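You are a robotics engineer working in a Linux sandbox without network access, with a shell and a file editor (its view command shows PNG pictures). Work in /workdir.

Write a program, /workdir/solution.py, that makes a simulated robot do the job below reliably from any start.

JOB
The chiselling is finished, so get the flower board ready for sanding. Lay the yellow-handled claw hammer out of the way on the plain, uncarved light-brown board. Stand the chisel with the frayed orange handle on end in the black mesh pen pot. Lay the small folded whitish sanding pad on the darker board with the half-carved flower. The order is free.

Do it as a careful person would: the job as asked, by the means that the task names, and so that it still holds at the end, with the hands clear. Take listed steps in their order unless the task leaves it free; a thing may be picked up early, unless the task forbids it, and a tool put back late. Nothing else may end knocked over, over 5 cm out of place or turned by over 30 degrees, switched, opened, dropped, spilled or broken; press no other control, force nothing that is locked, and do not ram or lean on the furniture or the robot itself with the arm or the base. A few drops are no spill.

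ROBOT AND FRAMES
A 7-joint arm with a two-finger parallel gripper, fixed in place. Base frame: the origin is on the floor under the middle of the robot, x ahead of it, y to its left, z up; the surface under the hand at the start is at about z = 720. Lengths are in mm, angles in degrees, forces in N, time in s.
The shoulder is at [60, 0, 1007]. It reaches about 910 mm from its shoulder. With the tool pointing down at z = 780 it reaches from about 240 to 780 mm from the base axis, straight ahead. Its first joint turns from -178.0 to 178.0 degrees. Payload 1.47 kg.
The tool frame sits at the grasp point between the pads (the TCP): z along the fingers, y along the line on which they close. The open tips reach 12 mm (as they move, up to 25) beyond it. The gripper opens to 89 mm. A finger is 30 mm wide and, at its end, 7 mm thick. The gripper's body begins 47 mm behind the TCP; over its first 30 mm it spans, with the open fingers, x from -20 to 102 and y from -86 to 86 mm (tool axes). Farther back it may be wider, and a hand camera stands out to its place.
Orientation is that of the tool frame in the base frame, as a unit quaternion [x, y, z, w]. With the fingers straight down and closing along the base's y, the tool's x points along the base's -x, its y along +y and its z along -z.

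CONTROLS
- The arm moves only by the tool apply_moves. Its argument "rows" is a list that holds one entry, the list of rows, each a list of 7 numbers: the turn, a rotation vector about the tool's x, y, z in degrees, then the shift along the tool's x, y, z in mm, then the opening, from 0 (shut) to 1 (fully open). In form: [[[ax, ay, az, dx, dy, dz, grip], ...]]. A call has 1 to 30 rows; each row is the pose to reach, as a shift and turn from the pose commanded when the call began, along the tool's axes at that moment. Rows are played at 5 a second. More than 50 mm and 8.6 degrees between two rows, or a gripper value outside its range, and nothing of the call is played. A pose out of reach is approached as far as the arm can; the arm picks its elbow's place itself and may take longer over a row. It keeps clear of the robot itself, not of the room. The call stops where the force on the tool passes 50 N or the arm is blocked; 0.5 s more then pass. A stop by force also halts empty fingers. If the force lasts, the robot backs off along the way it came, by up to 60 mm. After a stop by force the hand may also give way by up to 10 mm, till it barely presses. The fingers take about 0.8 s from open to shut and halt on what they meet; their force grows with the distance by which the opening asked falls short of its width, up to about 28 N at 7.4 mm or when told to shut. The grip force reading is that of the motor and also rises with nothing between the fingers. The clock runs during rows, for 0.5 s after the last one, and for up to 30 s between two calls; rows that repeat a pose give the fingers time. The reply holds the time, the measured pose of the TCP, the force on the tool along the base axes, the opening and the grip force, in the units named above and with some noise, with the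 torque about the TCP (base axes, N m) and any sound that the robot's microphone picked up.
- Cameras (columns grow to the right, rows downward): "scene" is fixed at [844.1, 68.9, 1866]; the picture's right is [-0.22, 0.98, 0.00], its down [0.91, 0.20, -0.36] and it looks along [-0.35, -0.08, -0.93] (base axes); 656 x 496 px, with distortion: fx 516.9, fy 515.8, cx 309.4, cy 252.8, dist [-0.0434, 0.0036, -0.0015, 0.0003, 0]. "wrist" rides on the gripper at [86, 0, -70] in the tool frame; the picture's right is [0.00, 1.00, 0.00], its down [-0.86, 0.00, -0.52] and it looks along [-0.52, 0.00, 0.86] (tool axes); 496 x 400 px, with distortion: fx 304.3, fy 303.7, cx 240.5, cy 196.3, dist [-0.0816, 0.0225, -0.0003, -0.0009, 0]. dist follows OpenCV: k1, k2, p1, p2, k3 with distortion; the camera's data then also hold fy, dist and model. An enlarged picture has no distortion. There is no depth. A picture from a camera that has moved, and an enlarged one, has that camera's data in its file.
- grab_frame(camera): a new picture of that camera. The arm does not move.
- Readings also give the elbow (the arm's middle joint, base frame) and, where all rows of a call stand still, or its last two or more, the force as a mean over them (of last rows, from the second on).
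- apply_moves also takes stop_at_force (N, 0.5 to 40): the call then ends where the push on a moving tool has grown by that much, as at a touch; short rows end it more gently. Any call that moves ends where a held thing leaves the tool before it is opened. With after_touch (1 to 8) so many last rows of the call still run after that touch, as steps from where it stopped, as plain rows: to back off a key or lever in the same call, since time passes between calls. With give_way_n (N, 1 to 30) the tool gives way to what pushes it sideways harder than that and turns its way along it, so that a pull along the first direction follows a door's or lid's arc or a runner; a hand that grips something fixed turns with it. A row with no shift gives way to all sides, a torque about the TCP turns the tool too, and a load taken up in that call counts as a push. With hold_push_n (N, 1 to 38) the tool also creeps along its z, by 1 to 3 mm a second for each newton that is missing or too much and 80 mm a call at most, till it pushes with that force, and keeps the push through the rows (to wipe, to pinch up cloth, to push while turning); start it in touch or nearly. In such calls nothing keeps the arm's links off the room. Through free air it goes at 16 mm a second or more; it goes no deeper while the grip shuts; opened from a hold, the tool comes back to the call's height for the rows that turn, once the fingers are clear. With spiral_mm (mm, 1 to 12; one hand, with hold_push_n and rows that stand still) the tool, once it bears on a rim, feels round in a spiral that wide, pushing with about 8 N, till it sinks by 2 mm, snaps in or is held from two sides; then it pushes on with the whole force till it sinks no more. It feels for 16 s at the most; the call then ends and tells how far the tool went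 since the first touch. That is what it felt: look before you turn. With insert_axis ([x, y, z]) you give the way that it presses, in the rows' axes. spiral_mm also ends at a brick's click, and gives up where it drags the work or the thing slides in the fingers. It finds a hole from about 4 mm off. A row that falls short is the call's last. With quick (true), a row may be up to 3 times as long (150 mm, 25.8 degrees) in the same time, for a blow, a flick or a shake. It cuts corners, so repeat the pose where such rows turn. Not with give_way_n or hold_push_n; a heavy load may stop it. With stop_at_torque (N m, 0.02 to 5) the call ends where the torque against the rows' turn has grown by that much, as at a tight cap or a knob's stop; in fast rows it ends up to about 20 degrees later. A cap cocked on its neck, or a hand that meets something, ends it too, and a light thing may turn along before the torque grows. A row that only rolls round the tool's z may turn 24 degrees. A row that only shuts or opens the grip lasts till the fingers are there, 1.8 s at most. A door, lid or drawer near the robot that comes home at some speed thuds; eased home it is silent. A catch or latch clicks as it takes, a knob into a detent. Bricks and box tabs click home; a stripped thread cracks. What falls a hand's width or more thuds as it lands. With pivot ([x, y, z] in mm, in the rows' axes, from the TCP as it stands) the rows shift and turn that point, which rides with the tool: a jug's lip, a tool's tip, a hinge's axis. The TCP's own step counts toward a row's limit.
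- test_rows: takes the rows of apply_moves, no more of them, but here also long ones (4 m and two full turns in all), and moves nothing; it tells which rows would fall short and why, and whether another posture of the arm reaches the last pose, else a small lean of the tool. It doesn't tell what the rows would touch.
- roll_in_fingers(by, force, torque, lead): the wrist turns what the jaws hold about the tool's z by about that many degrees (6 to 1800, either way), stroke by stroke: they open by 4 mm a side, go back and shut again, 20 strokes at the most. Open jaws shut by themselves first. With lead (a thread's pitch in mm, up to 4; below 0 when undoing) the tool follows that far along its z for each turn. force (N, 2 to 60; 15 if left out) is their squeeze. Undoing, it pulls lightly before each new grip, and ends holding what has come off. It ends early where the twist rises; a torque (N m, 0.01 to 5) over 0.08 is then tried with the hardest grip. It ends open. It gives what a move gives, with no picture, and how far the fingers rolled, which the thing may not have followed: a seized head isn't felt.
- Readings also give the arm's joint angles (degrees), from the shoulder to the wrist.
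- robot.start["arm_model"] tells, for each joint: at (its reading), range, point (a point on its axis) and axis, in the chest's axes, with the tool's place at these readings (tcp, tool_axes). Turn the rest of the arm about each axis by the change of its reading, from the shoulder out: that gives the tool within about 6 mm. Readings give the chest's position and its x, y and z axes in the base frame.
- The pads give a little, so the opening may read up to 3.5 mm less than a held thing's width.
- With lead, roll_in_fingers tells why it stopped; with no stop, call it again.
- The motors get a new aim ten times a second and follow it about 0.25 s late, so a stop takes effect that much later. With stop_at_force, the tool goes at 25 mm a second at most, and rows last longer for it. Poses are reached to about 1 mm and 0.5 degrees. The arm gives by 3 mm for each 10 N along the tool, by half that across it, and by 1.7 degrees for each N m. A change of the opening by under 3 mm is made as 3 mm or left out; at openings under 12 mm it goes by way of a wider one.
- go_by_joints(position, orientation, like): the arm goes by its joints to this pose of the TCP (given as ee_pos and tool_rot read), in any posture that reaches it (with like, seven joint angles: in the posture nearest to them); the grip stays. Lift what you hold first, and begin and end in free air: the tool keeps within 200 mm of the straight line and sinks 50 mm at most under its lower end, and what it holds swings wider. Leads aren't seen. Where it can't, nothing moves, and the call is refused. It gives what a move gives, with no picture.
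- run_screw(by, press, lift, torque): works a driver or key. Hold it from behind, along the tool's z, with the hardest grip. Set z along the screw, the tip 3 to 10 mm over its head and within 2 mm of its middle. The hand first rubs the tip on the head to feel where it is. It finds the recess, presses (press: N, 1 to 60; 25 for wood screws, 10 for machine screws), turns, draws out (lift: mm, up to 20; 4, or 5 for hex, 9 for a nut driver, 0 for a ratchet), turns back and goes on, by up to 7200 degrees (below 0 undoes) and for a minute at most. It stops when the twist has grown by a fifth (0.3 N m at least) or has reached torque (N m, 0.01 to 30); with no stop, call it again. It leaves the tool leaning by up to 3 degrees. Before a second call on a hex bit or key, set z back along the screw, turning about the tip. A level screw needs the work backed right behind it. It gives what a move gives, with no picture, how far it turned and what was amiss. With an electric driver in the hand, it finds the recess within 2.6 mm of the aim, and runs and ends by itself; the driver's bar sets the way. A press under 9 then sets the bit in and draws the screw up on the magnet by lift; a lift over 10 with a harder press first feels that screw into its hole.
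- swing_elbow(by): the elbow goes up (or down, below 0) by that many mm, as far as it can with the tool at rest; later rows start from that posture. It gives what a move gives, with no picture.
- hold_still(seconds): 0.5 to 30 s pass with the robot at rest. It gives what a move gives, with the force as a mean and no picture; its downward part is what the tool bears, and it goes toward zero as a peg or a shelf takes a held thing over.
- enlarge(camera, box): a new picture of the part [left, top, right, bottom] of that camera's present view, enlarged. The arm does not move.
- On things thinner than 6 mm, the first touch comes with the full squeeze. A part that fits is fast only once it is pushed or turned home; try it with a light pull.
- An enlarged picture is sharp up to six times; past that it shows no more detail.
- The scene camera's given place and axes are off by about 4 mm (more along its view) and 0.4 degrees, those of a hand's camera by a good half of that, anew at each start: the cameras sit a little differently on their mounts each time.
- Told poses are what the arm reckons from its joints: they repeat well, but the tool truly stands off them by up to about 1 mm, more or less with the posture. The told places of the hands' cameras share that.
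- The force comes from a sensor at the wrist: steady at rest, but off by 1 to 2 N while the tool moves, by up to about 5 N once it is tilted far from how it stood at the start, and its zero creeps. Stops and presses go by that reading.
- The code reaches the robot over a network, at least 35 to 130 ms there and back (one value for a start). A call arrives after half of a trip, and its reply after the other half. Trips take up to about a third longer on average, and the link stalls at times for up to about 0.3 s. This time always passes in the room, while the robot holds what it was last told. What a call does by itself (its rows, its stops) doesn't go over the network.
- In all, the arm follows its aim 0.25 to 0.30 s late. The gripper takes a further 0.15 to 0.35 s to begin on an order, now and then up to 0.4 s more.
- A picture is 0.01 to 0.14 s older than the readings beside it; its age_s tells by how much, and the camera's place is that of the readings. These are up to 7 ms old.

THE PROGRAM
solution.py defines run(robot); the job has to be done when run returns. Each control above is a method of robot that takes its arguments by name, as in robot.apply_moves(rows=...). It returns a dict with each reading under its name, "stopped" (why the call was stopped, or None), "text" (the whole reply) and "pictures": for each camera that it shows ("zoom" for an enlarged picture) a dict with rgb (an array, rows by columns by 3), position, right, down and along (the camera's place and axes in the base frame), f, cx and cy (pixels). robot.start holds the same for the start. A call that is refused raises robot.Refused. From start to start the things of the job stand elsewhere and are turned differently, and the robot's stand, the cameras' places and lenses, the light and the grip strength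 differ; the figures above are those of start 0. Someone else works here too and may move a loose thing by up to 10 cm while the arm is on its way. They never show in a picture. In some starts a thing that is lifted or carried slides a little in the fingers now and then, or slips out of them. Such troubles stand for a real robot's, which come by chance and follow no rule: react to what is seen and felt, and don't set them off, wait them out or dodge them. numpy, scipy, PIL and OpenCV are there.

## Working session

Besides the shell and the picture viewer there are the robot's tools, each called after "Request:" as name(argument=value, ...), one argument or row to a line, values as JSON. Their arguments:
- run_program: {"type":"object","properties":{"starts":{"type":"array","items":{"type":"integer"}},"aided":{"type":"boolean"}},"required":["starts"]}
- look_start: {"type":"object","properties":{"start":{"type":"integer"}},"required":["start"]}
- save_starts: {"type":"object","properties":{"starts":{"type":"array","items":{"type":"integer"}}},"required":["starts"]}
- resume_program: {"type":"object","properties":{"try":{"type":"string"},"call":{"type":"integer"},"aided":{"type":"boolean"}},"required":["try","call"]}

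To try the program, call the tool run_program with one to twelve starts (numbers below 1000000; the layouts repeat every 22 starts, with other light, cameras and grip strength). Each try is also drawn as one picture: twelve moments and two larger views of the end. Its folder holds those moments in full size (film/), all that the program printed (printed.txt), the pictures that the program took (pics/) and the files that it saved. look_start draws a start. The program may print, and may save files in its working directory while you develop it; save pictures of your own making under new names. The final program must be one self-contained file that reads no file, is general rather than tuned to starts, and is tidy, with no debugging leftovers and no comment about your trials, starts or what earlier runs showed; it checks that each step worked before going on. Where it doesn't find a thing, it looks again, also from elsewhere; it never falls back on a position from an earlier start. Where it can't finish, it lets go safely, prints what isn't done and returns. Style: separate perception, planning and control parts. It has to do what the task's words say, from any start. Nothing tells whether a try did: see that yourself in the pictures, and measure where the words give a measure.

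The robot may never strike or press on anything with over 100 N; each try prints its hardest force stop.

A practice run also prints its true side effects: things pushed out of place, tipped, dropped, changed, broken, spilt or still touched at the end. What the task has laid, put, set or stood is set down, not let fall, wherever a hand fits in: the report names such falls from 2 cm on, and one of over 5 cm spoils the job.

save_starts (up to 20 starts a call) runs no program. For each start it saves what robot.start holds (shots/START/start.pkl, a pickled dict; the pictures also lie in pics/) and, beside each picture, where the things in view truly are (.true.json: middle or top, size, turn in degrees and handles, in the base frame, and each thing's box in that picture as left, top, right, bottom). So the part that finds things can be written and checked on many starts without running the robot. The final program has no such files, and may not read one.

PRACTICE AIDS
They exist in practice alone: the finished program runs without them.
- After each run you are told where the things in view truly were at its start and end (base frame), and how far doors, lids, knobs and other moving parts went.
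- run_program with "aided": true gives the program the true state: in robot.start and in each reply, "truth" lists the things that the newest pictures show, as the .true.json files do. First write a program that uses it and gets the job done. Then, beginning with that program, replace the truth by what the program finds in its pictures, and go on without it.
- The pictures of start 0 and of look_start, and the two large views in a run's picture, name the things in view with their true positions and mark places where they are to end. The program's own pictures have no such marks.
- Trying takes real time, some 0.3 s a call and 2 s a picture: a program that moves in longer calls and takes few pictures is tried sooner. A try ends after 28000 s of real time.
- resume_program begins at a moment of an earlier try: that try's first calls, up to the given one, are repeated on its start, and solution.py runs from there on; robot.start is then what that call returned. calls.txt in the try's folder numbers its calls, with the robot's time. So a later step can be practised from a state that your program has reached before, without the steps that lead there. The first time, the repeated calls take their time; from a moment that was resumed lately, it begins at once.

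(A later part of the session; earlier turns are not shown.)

```bash
cd /workdir; cut -c1-210 runs/012_start0/log.txt | head -150
```

```text
1 go_by   t 3.5 [163.7, -386.3, 1060.0] o -75 -0 0 F [0.0, -0.3, -0.2] T [0.04, 0.0, -0.01] w 88.8 0.1 q [-77, -16, 1, 118, 0, 78, 0]  
2 grab_frame {'camera': 'scene'}
       claw h [697.0, -9.0, 734.0] 102.0 1; flat c [576.0, -375.0, 734.0] 100.0 8; pen po [327.0, 280.0, 769.0] 133.0 0; folded [588.0, -269.0, 724.0] None None;
    find hammer (array([670.9, -27.7, 721. ]), np.float64(11.9), np.float64(0.99))
    find plain board (array([612. , 227.5, 721. ]), np.float64(-0.1), np.float64(1.0))
    find pot (array([326.5, 273.1, 721. ]), np.float64(0.0), np.float64(0.9))
3 go_by   t 7.0 [578.9, -38.4, 1060.6] o 12 -0 0 F [0.0, -0.5, -0.6] T [0.07, 0.01, 0.0] w 88.8 0.1 q [-6, 8, 2, 92, 0, 80, -16]  
4 apply 8  t 10.0 [612.1, -39.0, 868.4] o 12 0 -0 F [0.0, -0.6, -0.1] T [0.09, -0.01, -0.01] w 46.4 0.1 q [-6, 22, 2, 105, -1, 53, -16]  
5 grab_frame {'camera': 'wrist'}
       claw h [697.0, -9.0, 734.0] 102.0 1; flat c [576.0, -375.0, 734.0] 100.0 8; pen po [327.0, 280.0, 769.0] 133.0 0; folded [588.0, -269.0, 724.0] None None;
    find hammer (array([671.9, -22.4, 721. ]), np.float64(11.5), np.float64(0.98))
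6 apply 3  t 11.5 [612.7, -34.4, 794.1] o 11 -0 0 F [0.1, -0.1, -0.1] T [0.04, 0.02, -0.01] w 46.4 0.1 q [-5, 29, 2, 108, -1, 43, -14]  
7 grab_frame {'camera': 'wrist'}
       claw h [697.0, -9.0, 734.0] 102.0 1; flat c [576.0, -375.0, 734.0] 100.0 8; pen po [327.0, 280.0, 769.0] 133.0 0; folded [588.0, -269.0, 724.0] None None;
    find hammer (array([672.4, -22.7, 721. ]), np.float64(11.6), np.float64(0.91))
8 apply 2  t 12.8 [613.3, -35.5, 783.3] o 12 -0 0 F [-0.1, 0.0, -0.1] T [0.01, -0.02, 0.0] w 46.4 0.1 q [-5, 30, 2, 108, -1, 42, -15]  
9 apply 12 5 t 15.8 [614.1, -34.4, 749.5] o 12 -0 0 F [-0.2, -0.7, 0.0] T [0.09, -0.03, 0.0] w 46.4 0.1 q [-5, 34, 2, 108, -1, 38, -14]  
10 apply 2  t 17.2 [614.0, -33.9, 749.4] o 12 0 0 F [0.0, 1.4, 0.4] T [0.24, 0.07, 0.04] w 27.5 28.6 q [-5, 34, 2, 108, -1, 38, -14]  
11 apply 8  t 19.4 [613.5, -34.0, 799.2] o 12 0 0 F [0.0, -0.4, -6.3] T [0.08, -0.02, 0.0] w 27.5 27.7 q [-5, 28, 2, 108, -1, 44, -14]  
12 grab_frame {'camera': 'scene'}
       claw h [697.0, -11.0, 784.0] 102.0 1; flat c [576.0, -375.0, 734.0] 100.0 8; pen po [327.0, 280.0, 769.0] 133.0 0; folded [588.0, -269.0, 724.0] None None;
    find plain board (array([613. , 232.8, 721. ]), np.float64(-0.2), np.float64(1.0))
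    find pot (array([327.4, 278.4, 721. ]), np.float64(0.0), np.float64(0.9))
13 apply 18  t 23.9 [542.7, 234.2, 798.8] o -0 -0 0 F [-0.2, -0.6, -6.1] T [0.1, -0.05, 0.0] w 27.5 28.5 q [21, 26, 5, 112, -4, 42, 29]  
14 grab_frame {'camera': 'scene'}
       claw h [629.0, 239.0, 783.0] 90.0 1; flat c [576.0, -375.0, 734.0] 100.0 8; pen po [327.0, 280.0, 769.0] 133.0 0; folded [588.0, -269.0, 724.0] None None;
15 apply 2  t 25.0 [541.9, 233.6, 788.1] o 0 0 0 F [0.0, -0.2, -6.8] T [0.06, -0.02, 0.0] w 27.5 28.1 q [21, 27, 5, 113, -3, 40, 28]  
16 apply 19 10 t 29.4 [541.4, 234.1, 767.4] o -0 -0 0 F [-0.8, -0.9, -2.6] T [0.03, 0.09, 0.02] w 27.5 28.1 q [21, 29, 5, 113, -4, 38, 29]  
17 apply 2  t 31.6 [541.2, 234.2, 766.1] o -0 0 0 F [-0.1, -0.5, -0.3] T [0.08, -0.02, 0.0] w 50.4 0.1 q [21, 29, 5, 113, -4, 38, 29]  
18 apply 7  t 33.6 [541.6, 234.0, 791.2] o -0 0 0 F [-0.1, -0.1, 0.1] T [0.01, -0.01, -0.01] w 50.4 0.0 q [21, 26, 5, 113, -3, 41, 29]  
19 grab_frame {'camera': 'wrist'}
       claw h [628.0, 239.0, 751.0] 90.0 1; flat c [576.0, -375.0, 734.0] 100.0 8; pen po [327.0, 280.0, 769.0] 133.0 0; folded [588.0, -269.0, 724.0] None None;
20 apply 8  t 35.9 [541.3, 233.8, 886.9] o 0 0 0 F [-0.3, 0.0, 0.0] T [0.0, -0.04, 0.0] w 50.4 0.0 q [20, 17, 6, 109, -2, 54, 27]  
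21 grab_frame {'camera': 'wrist'}
       claw h [628.0, 239.0, 751.0] 90.0 1; flat c [576.0, -375.0, 734.0] 100.0 8; pen po [327.0, 280.0, 769.0] 133.0 0; folded [588.0, -269.0, 724.0] None None;
    find hammer (array([599.8, 230.9, 738. ]), np.float64(-0.5), np.float64(0.96))
22 apply 7  t 38.1 [526.9, 228.3, 1060.3] o 0 0 0 F [-0.3, -0.1, 0.0] T [0.01, -0.04, -0.01] w 50.4 0.1 q [20, 8, 6, 92, -1, 80, 27]  
23 go_by   t 41.0 [163.2, -386.6, 1061.0] o -75 0 0 F [-0.1, 0.1, -0.2] T [0.0, -0.01, 0.0] w 50.4 0.0 q [-75, -16, 0, 118, 0, 78, 0]  
24 grab_frame {'camera': 'scene'}
       claw h [628.0, 239.0, 751.0] 90.0 1; flat c [576.0, -375.0, 734.0] 100.0 8; pen po [327.0, 280.0, 769.0] 133.0 0; folded [588.0, -269.0, 724.0] None None;
    find chisel (array([ 583.6, -424.6,  721. ]), np.float64(98.6), np.float64(0.89))
    find pot (array([327.2, 278.3, 721. ]), np.float64(0.0), np.float64(0.9))
25 go_by   t 43.9 [465.5, -325.1, 1059.5] o -81 0 -0 F [-0.1, -0.1, 0.1] T [0.02, -0.02, -0.01] w 50.4 0.0 q [-38, 8, -1, 92, 0, 80, 43]  
26 apply 9  t 47.1 [577.7, -410.4, 869.5] o -81 0 -0 F [0.0, -0.2, -0.2] T [0.03, 0.0, -0.01] w 47.2 0.1 q [-37, 44, -2, 70, 1, 66, 42]  
27 grab_frame {'camera': 'wrist'}
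       claw h [628.0, 239.0, 751.0] 90.0 1; flat c [576.0, -375.0, 734.0] 100.0 8; pen po [327.0, 280.0, 769.0] 133.0 0; folded [588.0, -269.0, 724.0] None None;
    find chisel (array([ 582.1, -420.8,  721. ]), np.float64(101.5), np.float64(0.79))
28 apply 3  t 48.5 [579.3, -411.1, 793.0] o -79 -0 -0 F [0.0, -0.4, 0.1] T [0.05, -0.01, -0.01] w 47.2 0.0 q [-37, 49, -2, 73, 1, 58, 40]  
29 grab_frame {'camera': 'wrist'}
       claw h [628.0, 239.0, 751.0] 90.0 1; flat c [576.0, -375.0, 734.0] 100.0 8; pen po [327.0, 280.0, 769.0] 133.0 0; folded [588.0, -269.0, 724.0] None None;
    find chisel (array([ 581.6, -422.1,  721. ]), np.float64(100.9), np.float64(0.74))
30 apply 2  t 49.7 [579.8, -413.2, 783.6] o -79 -0 -0 F [0.0, 0.0, -0.1] T [0.01, 0.01, -0.01] w 47.2 0.2 q [-37, 50, -2, 73, 2, 57, 40]  
31 apply 12 5 t 52.8 [579.8, -413.4, 748.1] o -79 0 0 F [-0.4, -0.1, -0.4] T [0.03, -0.06, -0.01] w 47.2 0.1 q [-37, 53, -2, 74, 2, 52, 40]  
32 apply 2  t 54.6 [579.6, -413.2, 748.0] o -79 0 0 F [-0.2, 0.1, -0.2] T [0.02, -0.07, -0.01] w 29.6 27.7 q [-37, 53, -2, 74, 2, 52, 40]  
33 apply 8  t 56.8 [579.9, -413.3, 798.4] o -79 0 0 F [-0.3, 0.0, -1.5] T [-0.02, -0.05, -0.01] w 29.6 27.7 q [-37, 49, -2, 73, 2, 57, 40]  
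34 grab_frame {'camera': 'wrist'}
       claw h [628.0, 239.0, 751.0] 90.0 1; flat c [574.0, -376.0, 785.0] 100.0 4; pen po [327.0, 280.0, 769.0] 133.0 0; folded [588.0, -269.0, 724.0] None None;
35 apply 18  t 61.1 [613.4, -211.5, 805.2] o 4 0 0 F [-0.6, 0.0, -1.2] T [0.01, -0.11, 0.0] w 29.6 27.8 q [-36, 35, 17, 97, -12, 49, -17]  
36 apply 18  t 65.3 [579.3, -29.2, 810.5] o 87 -0 -0 F [-0.5, -0.1, -1.4] T [0.04, -0.09, -0.01] w 29.6 28.0 q [-39, 27, 38, 115, -24, 45, -73]  
37 apply 19  t 69.7 [580.0, -30.5, 1003.9] o 87 0 87 F [0.3, 0.8, -0.9] T [-0.04, 0.02, 0.0] w 29.6 27.4 q [-78, 58, 68, 98, 33, 80, -113]  
38 apply 18  t 73.9 [545.9, 246.0, 1002.5] o 137 -0 87 F [0.1, 0.6, -1.2] T [0.0, 0.03, 0.03] w 29.6 27.8 q [-25, 74, 67, 60, 19, 107, -103]  
39 grab_frame {'camera': 'scene'}
       claw h [628.0, 239.0, 751.0] 90.0 1; flat c [535.0, 256.0, 964.0] 143.0 93; pen po [327.0, 280.0, 769.0] 133.0 0; folded [588.0, -269.0, 724.0] None None;
    find pot (array([325.5, 281.8, 721. ]), np.float64(0.0), np.float64(0.89))
40 grab_frame {'camera': 'wrist'}
       claw h [628.0, 239.0, 751.0] 90.0 1; flat c [535.0, 256.0, 964.0] 143.0 93; pen po [327.0, 280.0, 769.0] 133.0 0; folded [588.0, -269.0, 724.0] None None;
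    find pot (array([175.9, 180.6, 721. ]), np.float64(0.0), np.float64(0.6))
41 apply 24  t 79.6 [191.5, 182.8, 983.9] o 147 8 87 F [0.2, 0.9, -0.7] T [-0.04, -0.04, 0.09] w 29.2 28.1 q [-84, 48, 90, 147, 22, 90, -116]  
42 grab_frame {'camera': 'wrist'}
       claw h [628.0, 239.0, 751.0] 90.0 1; flat c [179.0, 185.0, 950.0] -137.0 92; pen po [327.0, 280.0, 769.0] 133.0 0; folded [588.0, -269.0, 724.0] None None;
43 grab_frame {'camera': 'scene'}
       claw h [628.0, 239.0, 751.0] 90.0 1; flat c [179.0, 185.0, 950.0] -137.0 92; pen po [327.0, 280.0, 769.0] 133.0 0; folded [588.0, -269.0, 724.0] None None;
44 apply 20 4 t 84.4 [203.2, 199.0, 886.3] o 147 8 87 F [0.3, 0.3, -1.2] T [0.0, 0.02, 0.03] w 29.2 27.7 q [-64, 54, 68, 144, 14, 79, -123]  
45 apply 30 2 t 91.0 [202.5, 199.3, 856.3] o 147 8 87 F [-0.2, 0.6, -0.9] T [-0.03, -0.01, 0.02] w 29.2 28.0 q [-60, 57, 62, 142, 11, 77, -125]  
46 grab_frame {'camera': 'wrist'}
       claw h [628.0, 239.0, 751.0] 90.0 1; flat c [191.0, 202.0, 823.0] -136.0 92; pen po [327.0, 280.0, 769.0] 133.0 0; folded [588.0, -269.0, 724.0] None None;
47 apply 7  t 94.7 [202.4, 199.2, 856.5] o 147 8 87 F [0.3, 0.8, -0.3] T [0.01, 0.05, 0.07] w 69.5 0.1 q [-60, 57, 62, 142, 10, 77, -125]  ['heard']
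48 apply 12  t 97.7 [278.2, 151.5, 859.8] o 147 8 87 F [0.0, 0.6, -0.1] T [-0.01, 0.02, 0.04] w 69.9 0.1 q [-58, 59, 59, 126, 8, 90, -123]  
49 grab_frame {'camera': 'wrist'}
       claw h [628.0, 239.0, 751.0] 90.0 1; flat c [275.0, 264.0, 12.0] -133.0 159; pen po [327.0, 280.0, 769.0] 133.0 0; folded [588.0, -269.0, 724.0] None None;
50 grab_frame {'camera': 'scene'}
       claw h [628.0, 239.0, 751.0] 90.0 1; pen po [327.0, 280.0, 769.0] 133.0 0; folded [588.0, -269.0, 724.0] None None;
standing [0. 0. 1.] 15.6 0.0
the chisel is not in the pen pot yet: the chisel does not stand in the pot
51 apply 1  t 99.4 [278.1, 151.6, 859.8] o 147 8 87 F [0.1, 0.6, 0.0] T [-0.03, 0.01, 0.04] w 85.7 0.1 q [-58, 59, 59, 126, 8, 90, -123]  
52 apply 7  t 101.4 [337.6, 114.5, 863.4] o 147 8 87 F [-0.4, 0.3, 0.2] T [-0.02, -0.01, -0.04] w 85.7 0.0 q [-55, 63, 57, 112, 6, 101, -122]  
53 apply 8  t 103.6 [337.7, 114.4, 1059.8] o 147 8 87 F [0.2, 0.6, -0.2] T [0.0, 0.04, 0.04] w 85.7 0.1 q [-68, 45, 76, 112, 25, 115, -111]  
54 go_by   t 107.5 [163.2, -386.7, 1059.4] o -75 0 0 F [0.1, -0.5, -0.1] T [0.07, 0.01, 0.0] w 85.7 0.1 q [-72, -15, -3, 118, -1, 78, 0]  
55 grab_frame {'camera': 'scene'}
       claw h [628.0, 239.0, 751.0] 90.0 1; pen po [327.0, 280.0, 769.0] 133.0 0; folded [588.0, -269.0, 724.0] None None;
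    find chisel (array([703.4, 266.9, 721. ]), np.float64(-1.9), np.float64(0.75))
    find pot (array([325.9, 282.1, 721. ]), np.float64(0.0), np.float64(0.9))
56 go_by   t 111.8 [541.6, 196.8, 1059.3] o 178 0 -0 F [-0.5, -0.5, -0.8] T [0.07, -0.08, 0.0] w 86.1 0.1 q [22, 8, 0, 92, 0, 80, -156]  
57 apply 10  t 114.6 [687.9, 258.0, 868.6] o 178 -0 0 F [-0.4, 0.1, -0.2] T [-0.02, -0.06, -0.01] w 47.7 0.1 q [21, 49, 2, 62, -1, 70, -155]  
58 grab_frame {'camera': 'wrist'}
       claw h [628.0, 239.0, 751.0] 90.0 1; pen po [327.0, 280.0, 769.0] 133.0 0; folded [588.0, -269.0, 724.0] None None;
    find chisel (array([693.7, 264.5, 721. ]), np.float64(-0.8), np.float64(0.73))
    find chisel (array([681.9, 265.3, 738. ]), np.float64(-0.6), np.float64(0.74))
59 apply 3  t 116.5 [682.8, 264.3, 810.5] o 179 -0 0 F [-0.4, -0.1, -0.4] T [0.02, -0.06, 0.0] w 47.7 0.1 q [23, 51, 0, 67, 0, 62, -156]  
60 grab_frame {'camera': 'wrist'}
       claw h [628.0, 239.0, 751.0] 90.0 1; pen po [327.0, 280.0, 769.0] 133.0 0; folded [588.0, -269.0, 724.0] None None;
    find chisel (array([673.2, 265.8, 738. ]), np.float64(-1.0), np.float64(0.73))
61 apply 3  t 118.1 [666.0, 262.6, 885.2] o 179 0 0 F [-0.5, -0.3, -0.6] T [0.04, -0.08, 0.0] w 48.1 0.0 q [23, 43, 1, 68, -1, 69, -155]  
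62 grab_frame {'camera': 'wrist'}
       claw h [628.0, 239.0, 751.0] 90.0 1; pen po [327.0, 280.0, 769.0] 133.0 0; folded [588.0, -269.0, 724.0] None None;
    find chisel (array([680.9, 294.1, 738. ]), np.float64(1.9), np.float64(0.74))
63 apply 4  t 119.9 [681.8, 287.7, 810.6] o -178 -0 -0 F [-0.2, -0.3, -0.5] T [0.05, -0.03, -0.01] w 47.7 0.2 q [23, 54, 2, 63, -2, 64, -156]  
64 grab_frame {'camera': 'wrist'}
       claw h [628.0, 239.0, 751.0] 90.0 1; pen po [327.0, 280.0, 769.0] 133.0 0; folded [588.0, -269.0, 724.0] None None;
    find chisel (array([673.3, 294.8, 738. ]), np.float64(2.8), np.float64(0.72))
65 apply 2  t 121.8 [682.8, 291.3, 799.8] o -177 -0 0 F [-0.2, -0.5, -0.3] T [0.07, -0.02, 0.0] w 41.6 0.0 q [24, 55, 3, 61, -2, 64, -157]  
66 apply 12 5 t 124.8 [682.8, 292.0, 765.6] o -177 0 0 F [-0.3, -0.2, 0.1] T [0.04, -0.05, -0.01] w 41.6 0.2 q [24, 58, 3, 62, -3, 60, -156]  
67 apply 2  t 126.6 [682.8, 292.1, 765.6] o -177 0 0 F [-0.4, -0.1, 0.0] T [0.02, -0.06, -0.01] w 0.0 20.1 q [24, 58, 3, 62, -3, 60, -156]  
68 apply 1  t 128.0 [682.8, 292.1, 765.6] o -177 0 0 F [-0.4, 0.0, 0.0] T [0.0, -0.06, -0.01] w 45.6 0.0 q [24, 58, 3, 62, -3, 60, -156]  
69 apply 6  t 129.8 [682.6, 291.8, 811.0] o -177 0 -0 F [0.0, 0.5, -0.4] T [-0.07, -0.01, 0.0] w 45.6 0.3 q [25, 55, 1, 61, -1, 65, -157]  
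the chisel is not in the pen pot yet: the fingers did not close on the chisel as they should
70 apply 1  t 131.1 [682.7, 291.8, 811.1] o -177 0 -0 F [-0.1, 0.3, -0.4] T [-0.03, -0.01, 0.0] w 61.5 0.1 q [25, 55, 1, 61, -1, 65, -157]  
71 apply 7  t 133.1 [682.1, 292.8, 880.3] o -177 0 -0 F [-0.6, -0.4, -0.4] T [0.06, -0.1, 0.0] w 61.5 0.1 q [24, 51, 2, 55, -2, 74, -157]  
72 apply 10  t 135.7 [530.7, 220.3, 1060.7] o -177 0 -0 F [-0.3, -0.1, -0.7] T [0.02, -0.05, -0.01] w 61.5 0.1 q [22, 8, 4, 92, -1, 80, -157]  
73 go_by   t 139.6 [163.6, -386.2, 1059.6] o -75 0 -0 F [-0.4, 0.1, -0.5] T [-0.01, -0.06, 0.0] w 61.5 0.0 q [-73, -15, -2, 118, 0, 78, 0]  
74 grab_frame {'camera': 'scene'}
       claw h [628.0, 239.0, 751.0] 90.0 1; pen po [327.0, 280.0, 769.0] 133.0 0; folded [588.0, -269.0, 724.0] None None;
    find chisel (array([703.6, 266.7, 721. ]), np.float64(-1.4), np.float64(0.75))
    find pot (array([325.9, 282.1, 721. ]), np.float64(0.0), np.float64(0.9))
75 go_by   t 144.8 [542.1, 196.5, 1059.3] o 179 0 -0 F [0.1, -0.2, -0.6] T [0.03, 0.02, -0.01] w 61.5 0.1 q [21, 8, 1, 92, 0, 80, -156]  
76 apply 10  t 147.4 [688.9, 256.7, 868.6] o 179 0 -0 F [-0.2, 0.1, -0.5] T [-0.01, -0.03, 0.0] w 47.7 0.0 q [21, 49, 2, 61, -2, 70, -156]  
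77 grab_frame {'camera': 'wrist'}
       claw h [628.0, 239.0, 751.0] 90.0 1; pen po [327.0, 280.0, 769.0] 133.0 0; folded [588.0, -269.0, 724.0] None None;
    find chisel (array([694.1, 264.5, 721. ]), np.float64(-1.6), np.float64(0.73))
    find chisel (array([682.5, 265.1, 738. ]), np.float64(-1.1), np.float64(0.74))
78 apply 3  t 149.3 [682.6, 264.9, 810.8] o 179 -0 0 F [-0.3, 0.0, -0.4] T [0.0, -0.05, -0.01] w 47.7 0.0 q [22, 51, 1, 66, 0, 62, -156]  
79 grab_frame {'camera': 'wrist'}
       claw h [628.0, 239.0, 751.0] 90.0 1; pen po [327.0, 280.0, 769.0] 133.0 0; folded [588.0, -269.0, 724.0] None None;
    find chisel (array([673.8, 265.8, 738. ]), np.float64(-1.0), np.float64(0.73))
80 apply 3  t 151.6 [665.6, 261.9, 885.3] o 179 0 0 F [0.0, 0.1, -0.3] T [-0.02, 0.0, 0.0] w 47.7 0.0 q [22, 43, 2, 69, -1, 68, -155]  
81 grab_frame {'camera': 'wrist'}
       claw h [628.0, 239.0, 751.0] 90.0 1; pen po [327.0, 280.0, 769.0] 133.0 0; folded [588.0, -269.0, 724.0] None None;
    find chisel (array([680.9, 265.1, 738. ]), np.float64(-1.0), np.float64(0.74))
82 apply 3  t 153.2 [682.4, 265.3, 810.8] o 179 0 -0 F [-0.3, 0.2, -0.5] T [-0.02, -0.05, -0.01] w 47.7 0.0 q [22, 51, 2, 66, -2, 62, -155]  
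83 grab_frame {'camera': 'wrist'}
       claw h [628.0, 239.0, 751.0] 90.0 1; pen po [327.0, 280.0, 769.0] 133.0 0; folded [588.0, -269.0, 724.0] None None;
    find chisel (array([673.7, 265.7, 738. ]), np.float64(-0.8), np.float64(0.72))
84 apply 2  t 155.1 [683.0, 268.5, 800.1] o 179 0 -0 F [-0.1, -0.2, -0.7] T [0.03, -0.02, 0.0] w 41.6 0.0 q [23, 53, 0, 66, 0, 61, -156]  
85 apply 12 5 t 157.3 [683.5, 269.3, 785.6] o 179 0 -0 F [-0.5, 0.3, 0.4] T [-0.02, -0.04, -0.01] w 41.6 0.1 q [23, 54, 0, 66, -1, 60, -155] stopped in row 8: the force on the tool changed by as much as was ask
86 apply 4  t 158.7 [681.6, 268.5, 809.9] o 180 -0 -0 F [-0.2, 0.2, -0.6] T [-0.02, -0.04, -0.01] w 41.6 0.1 q [22, 51, 1, 67, -1, 62, -156]  
the chisel is not in the pen pot yet: a finger met something beside the chisel
87 apply 1  t 159.9 [681.7, 268.6, 810.0] o 180 -0 -0 F [-0.2, 0.3, -0.5] T [-0.03, -0.04, -0.01] w 57.5 0.1 q [23, 51, 1, 67, -1, 62, -156]  
88 apply 7  t 161.9 [681.5, 267.7, 880.4] o 180 -0 -0 F [0.0, 0.0, -0.5] T [0.0, -0.01, -0.02] w 57.5 0.1 q [22, 47, 2, 62, -1, 70, -156]  
89 apply 9  t 164.3 [537.4, 205.6, 1060.6] o 180 -0 -0 F [-0.3, 0.0, -0.4] T [0.0, -0.04, -0.01] w 57.5 0.0 q [20, 8, 4, 92, 0, 80, -156]  
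90 go_by   t 168.2 [162.9, -386.0, 1059.8] o -75 0 0 F [-0.1, -0.1, -0.6] T [0.03, -0.02, -0.01] w 57.5 0.1 q [-75, -16, 0, 118, 0, 78, 0]  
```

View /workdir/runs/012_start0/film.png

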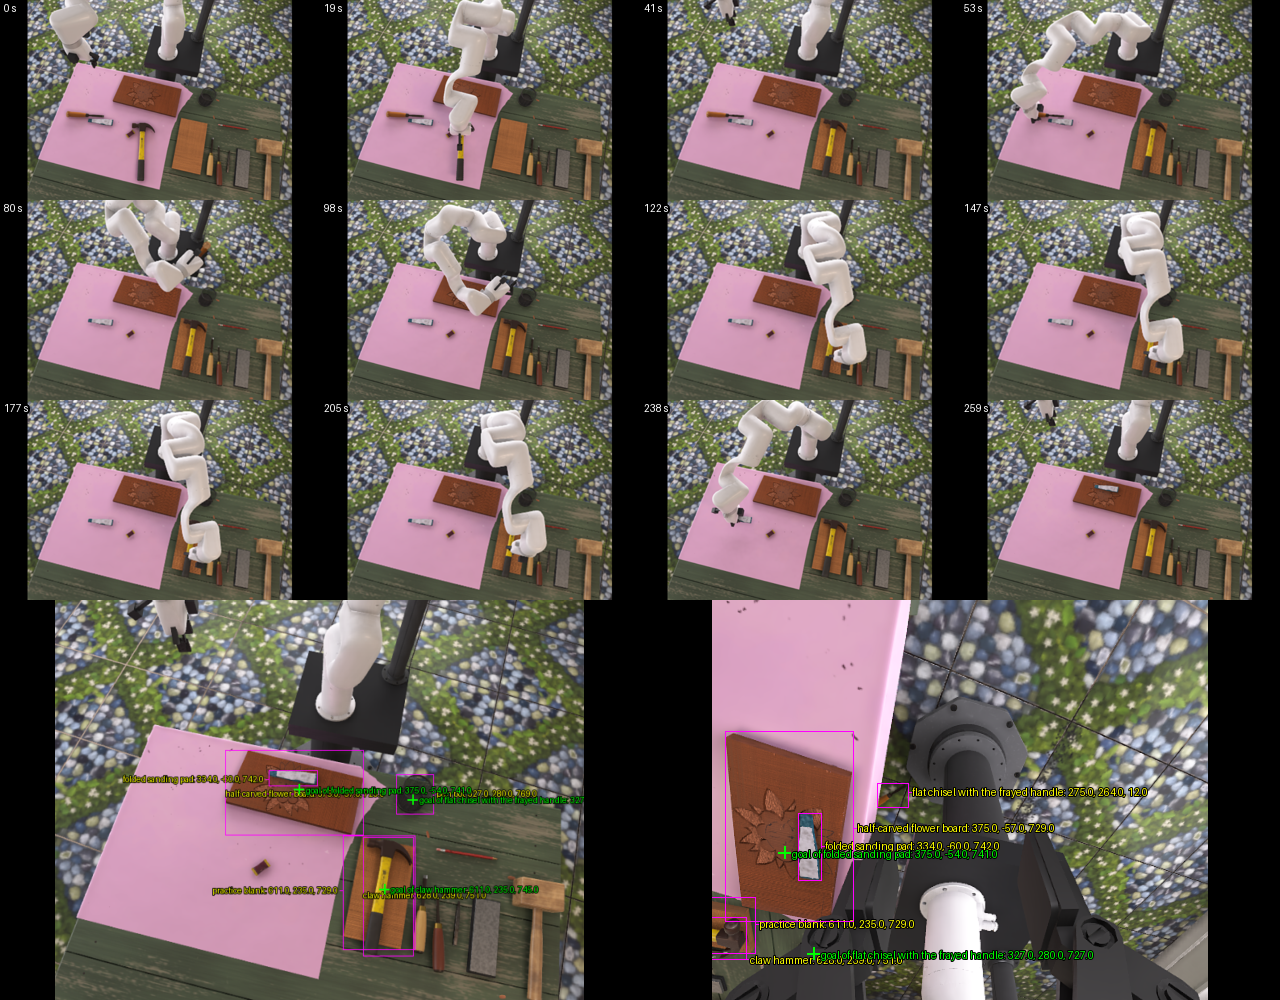

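```bash
cd /workdir; cat > dev/lg.sh <<'E'
# usage: lg.sh rundir from to
sed -E 's/np.float64//g; s/array//g; s/ +/ /g; s/ q \[[^]]*\]//; s/grab_frame \{.camera.: .(.*).\}/pic \1/' $1/log.txt | awk -v a=$2 -v b=$3 '/^[0-9]+ /{n=$1} n>=a && n<=b' | grep -v "^ claw h\|^ flat c\|^ pen po\|^ folded" | cut -c1-170
E
bash dev/lg.sh runs/012_start0 128 151; bash dev/lg.sh runs/012_start1 1 14;  grep -n "find pot" runs/012_start1/log.txt | sed -n 6,12p; ls runs/012_start0/pics | grep png | tr '\n' ' '; ls runs/012_start1/pics | grep wrist.png | tr '\n' ' ';ls runs/012_start2/pics | grep wrist.png | tr '\n' ' '
```

```text
128 go_by t 220.7 [163.2, -386.1, 1060.1] o -75 -0 -0 F [-0.2, -0.3, -0.4] T [0.05, -0.03, 0.0] w 63.6 0.2 
129 pic scene
 find pad (([ 589.9, -282.5, 721. ]), (97.4), (0.95))
 find flower board (([375. , -53.5, 721. ]), (86.6), (1.0))
 find pot (([326.1, 281.9, 721. ]), (0.0), (0.9))
130 go_by t 225.6 [519.5, -244.2, 1060.4] o -82 -0 0 F [-0.7, -0.4, -0.6] T [0.07, -0.11, -0.01] w 63.6 0.1 
131 apply 8 t 227.8 [589.5, -283.2, 867.7] o -83 0 -0 F [-0.4, -0.1, -0.6] T [0.02, -0.07, -0.01] w 46.4 0.1 
132 pic wrist
 find pad (([ 586.8, -285.4, 721. ]), (97.0), (0.96))
133 apply 3 t 229.3 [586.1, -285.9, 793.1] o -83 -0 0 F [-0.7, -0.1, -0.4] T [0.03, -0.1, 0.0] w 46.4 0.0 
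134 pic wrist
 find pad (([ 587.4, -285.8, 721. ]), (96.8), (0.98))
135 apply 2 t 230.6 [587.5, -286.1, 782.8] o -83 -0 0 F [-0.5, -0.2, -0.3] T [0.04, -0.08, 0.0] w 46.4 0.1 
136 apply 12 5 t 233.6 [587.1, -285.4, 747.6] o -83 -0 -0 F [-0.2, -0.6, -0.4] T [0.09, -0.04, -0.01] w 46.4 0.1 
137 apply 3 t 235.2 [587.7, -285.5, 748.6] o -83 -0 -0 F [0.3, -0.1, 1.9] T [0.08, -0.02, -0.01] w 27.3 4.9 
138 apply 8 t 238.2 [587.3, -285.1, 797.1] o -83 -0 -0 F [-0.3, -0.2, -0.8] T [0.04, -0.05, -0.01] w 26.9 5.1 
139 pic scene
 find flower board (([371.4, -57.4, 721. ]), (87.0), (1.0))
 find pot (([323.1, 279. , 721. ]), (0.0), (0.9))
140 apply 20 t 243.1 [372.9, -56.6, 798.4] o -93 -0 -0 F [-0.5, -0.3, -0.9] T [0.05, -0.07, 0.0] w 26.9 4.7 
141 pic scene
142 apply 2 t 244.2 [371.4, -57.0, 787.8] o -93 0 -0 F [-0.1, -0.5, -0.8] T [0.06, -0.01, 0.0] w 26.9 4.8 
143 apply 19 4 t 248.7 [372.0, -57.8, 767.1] o -93 -0 -0 F [-0.5, -0.7, 2.2] T [0.12, -0.06, 0.0] w 26.9 5.2 
144 apply 2 t 250.3 [371.5, -57.6, 765.6] o -93 -0 -0 F [-0.3, -0.1, -0.5] T [0.02, -0.06, 0.0] w 50.8 0.0 
145 apply 7 t 252.3 [371.6, -57.5, 790.5] o -93 -0 -0 F [-0.2, -0.6, -1.0] T [0.09, -0.05, -0.01] w 50.8 0.2 
146 pic wrist
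147 apply 8 t 254.6 [371.3, -58.4, 885.5] o -93 -0 -0 F [-0.5, -0.4, -0.6] T [0.06, -0.09, -0.01] w 50.8 0.0 
148 pic wrist
 find pad (([332.6, -75.6, 738. ]), (93.6), (1.0))
149 apply 7 t 256.9 [371.9, -58.4, 1060.2] o -93 -0 -0 F [-0.3, -0.3, -0.3] T [0.05, -0.04, -0.01] w 50.8 0.0 
150 go_by t 259.2 [162.9, -386.4, 1060.1] o -75 -0 -0 F [-0.4, 0.0, -0.8] T [0.0, -0.06, 0.0] w 50.8 0.0 
151 pic scene
not done: the chisel is not in the pen pot
1 go_by t 3.6 [163.2, -386.8, 1060.3] o -75 0 -0 F [-0.1, 0.3, 0.0] T [-0.06, 0.0, 0.0] w 88.9 0.0 
2 pic scene
 find hammer (([481.2, 528.6, 721. ]), (57.2), (0.99))
 find plain board (([307., 716., 721.]), (43.4), (1.0))
 find pot (([178.8, 359.3, 721. ]), (0.0), (0.93))
3 go_by t 8.1 [388.6, 402.5, 1060.2] o 57 -0 -0 F [0.1, 0.4, 0.1] T [-0.06, 0.01, 0.01] w 88.9 0.1 
4 apply 9 t 10.5 [448.7, 480.2, 868.8] o 57 -0 0 F [-0.1, 0.1, 0.1] T [-0.02, -0.01, 0.0] w 46.4 0.0 
5 pic wrist
 find hammer (([489.5, 525.3, 721. ]), (56.1), (0.99))
6 apply 3 t 12.7 [455.1, 476.1, 795.0] o 56 0 -0 F [0.1, -0.1, -0.1] T [0.03, 0.02, 0.0] w 46.4 0.0 
7 pic wrist
 find hammer (([488.6, 525. , 721. ]), (57.0), (0.93))
8 apply 2 t 13.8 [455.8, 474.7, 782.9] o 56 0 -0 F [0.0, 0.3, 0.4] T [-0.04, 0.01, 0.0] w 46.4 0.0 
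9 apply 12 5 t 16.8 [455.9, 474.1, 748.6] o 57 -0 -0 F [0.1, 0.2, -0.1] T [-0.03, 0.01, 0.02] w 46.4 0.0 
10 apply 2 t 18.7 [455.4, 475.6, 750.5] o 57 0 0 F [-1.6, 2.1, -0.1] T [-0.11, -0.12, 0.02] w 33.8 24.1 
11 apply 1 t 19.9 [456.2, 474.3, 749.2] o 57 0 0 F [0.2, 0.0, -0.2] T [0.0, 0.03, 0.0] w 43.9 0.0 
12 apply 6 t 21.6 [456.1, 474.1, 794.8] o 57 0 0 F [-0.1, 0.0, -0.2] T [0.0, -0.01, 0.0] w 43.9 0.1 
the hammer is not on the plain board yet: the fingers did not close on the hammer as they should
13 apply 1 t 22.8 [456.1, 474.1, 794.8] o 57 0 0 F [-0.1, 0.1, -0.2] T [-0.01, -0.02, 0.0] w 60.1 0.0 
14 apply 7 t 25.6 [456.1, 474.0, 863.8] o 57 0 0 F [0.1, 0.3, -0.1] T [-0.03, 0.0, 0.01] w 60.1 0.1 
125:    find pot (array([186.8, 355.8, 721. ]), np.float64(0.0), np.float64(0.93))
147:    find pot (array([176.1, 363.2, 721. ]), np.float64(0.0), np.float64(0.93))
169:    find pot (array([175.3, 361.3, 721. ]), np.float64(0.0), np.float64(0.93))
172:    find pot None
176:    find pot (array([175.8, 361.4, 721. ]), np.float64(0.0), np.float64(0.93))
179:    find pot None
183:    find pot (array([175.2, 361.2, 721. ]), np.float64(0.0), np.float64(0.93))
000_scene.png 000_wrist.png 002_scene.png 006_wrist.png 008_wrist.png 014_scene.png 016_scene.png 022_wrist.png 025_wrist.png 029_scene.png 033_wrist.png 035_wrist.png 041_wrist.png 048_scene.png 049_wrist.png 052_wrist.png 053_scene.png 057_wrist.png 061_wrist.png 062_scene.png 068_scene.png 072_wrist.png 074_wrist.png 076_wrist.png 078_wrist.png 091_scene.png 095_wrist.png 097_wrist.png 099_wrist.png 101_wrist.png 111_scene.png 114_wrist.png 116_wrist.png 119_wrist.png 121_wrist.png 123_wrist.png 125_wrist.png 132_scene.png 135_wrist.png 137_wrist.png 140_wrist.png 142_wrist.png 144_wrist.png 146_wrist.png 153_scene.png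 156_wrist.png 158_wrist.png 164_scene.png 166_scene.png 171_wrist.png 173_wrist.png 177_scene.png 000_wrist.png 006_wrist.png 008_wrist.png 025_wrist.png 027_wrist.png 044_wrist.png 046_wrist.png 063_wrist.png 065_wrist.png 082_wrist.png 084_wrist.png 099_wrist.png 102_wrist.png 116_wrist.png 118_wrist.png 124_wrist.png 132_wrist.png 135_wrist.png 138_wrist.png 141_wrist.png 161_wrist.png 163_wrist.png 165_wrist.png 167_wrist.png 173_wrist.png 179_wrist.png 182_wrist.png 185_wrist.png 188_wrist.png 208_wrist.png 210_wrist.png 215_wrist.png 221_wrist.png 224_wrist.png 227_wrist.png 230_wrist.png 248_wrist.png 250_wrist.png 255_wrist.png 261_wrist.png 264_wrist.png 267_wrist.png 270_wrist.png 288_wrist.png 290_wrist.png 302_wrist.png 304_wrist.png 000_wrist.png 006_wrist.png 008_wrist.png 022_wrist.png 025_wrist.png 033_wrist.png 035_wrist.png 041_wrist.png 048_wrist.png 051_wrist.png 054_wrist.png 057_wrist.png 079_wrist.png 081_wrist.png 087_wrist.png 094_wrist.png 097_wrist.png 100_wrist.png 103_wrist.png 119_wrist.png 122_wrist.png 127_wrist.png 133_wrist.png 136_wrist.png 139_wrist.png 142_wrist.png 161_wrist.png 163_wrist.png 169_wrist.png 179_wrist.png 181_wrist.png 187_wrist.png 192_wrist.png 195_wrist.png 198_wrist.png 201_wrist.png 219_wrist.png 221_wrist.png 234_wrist.png 236_wrist.png 
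```

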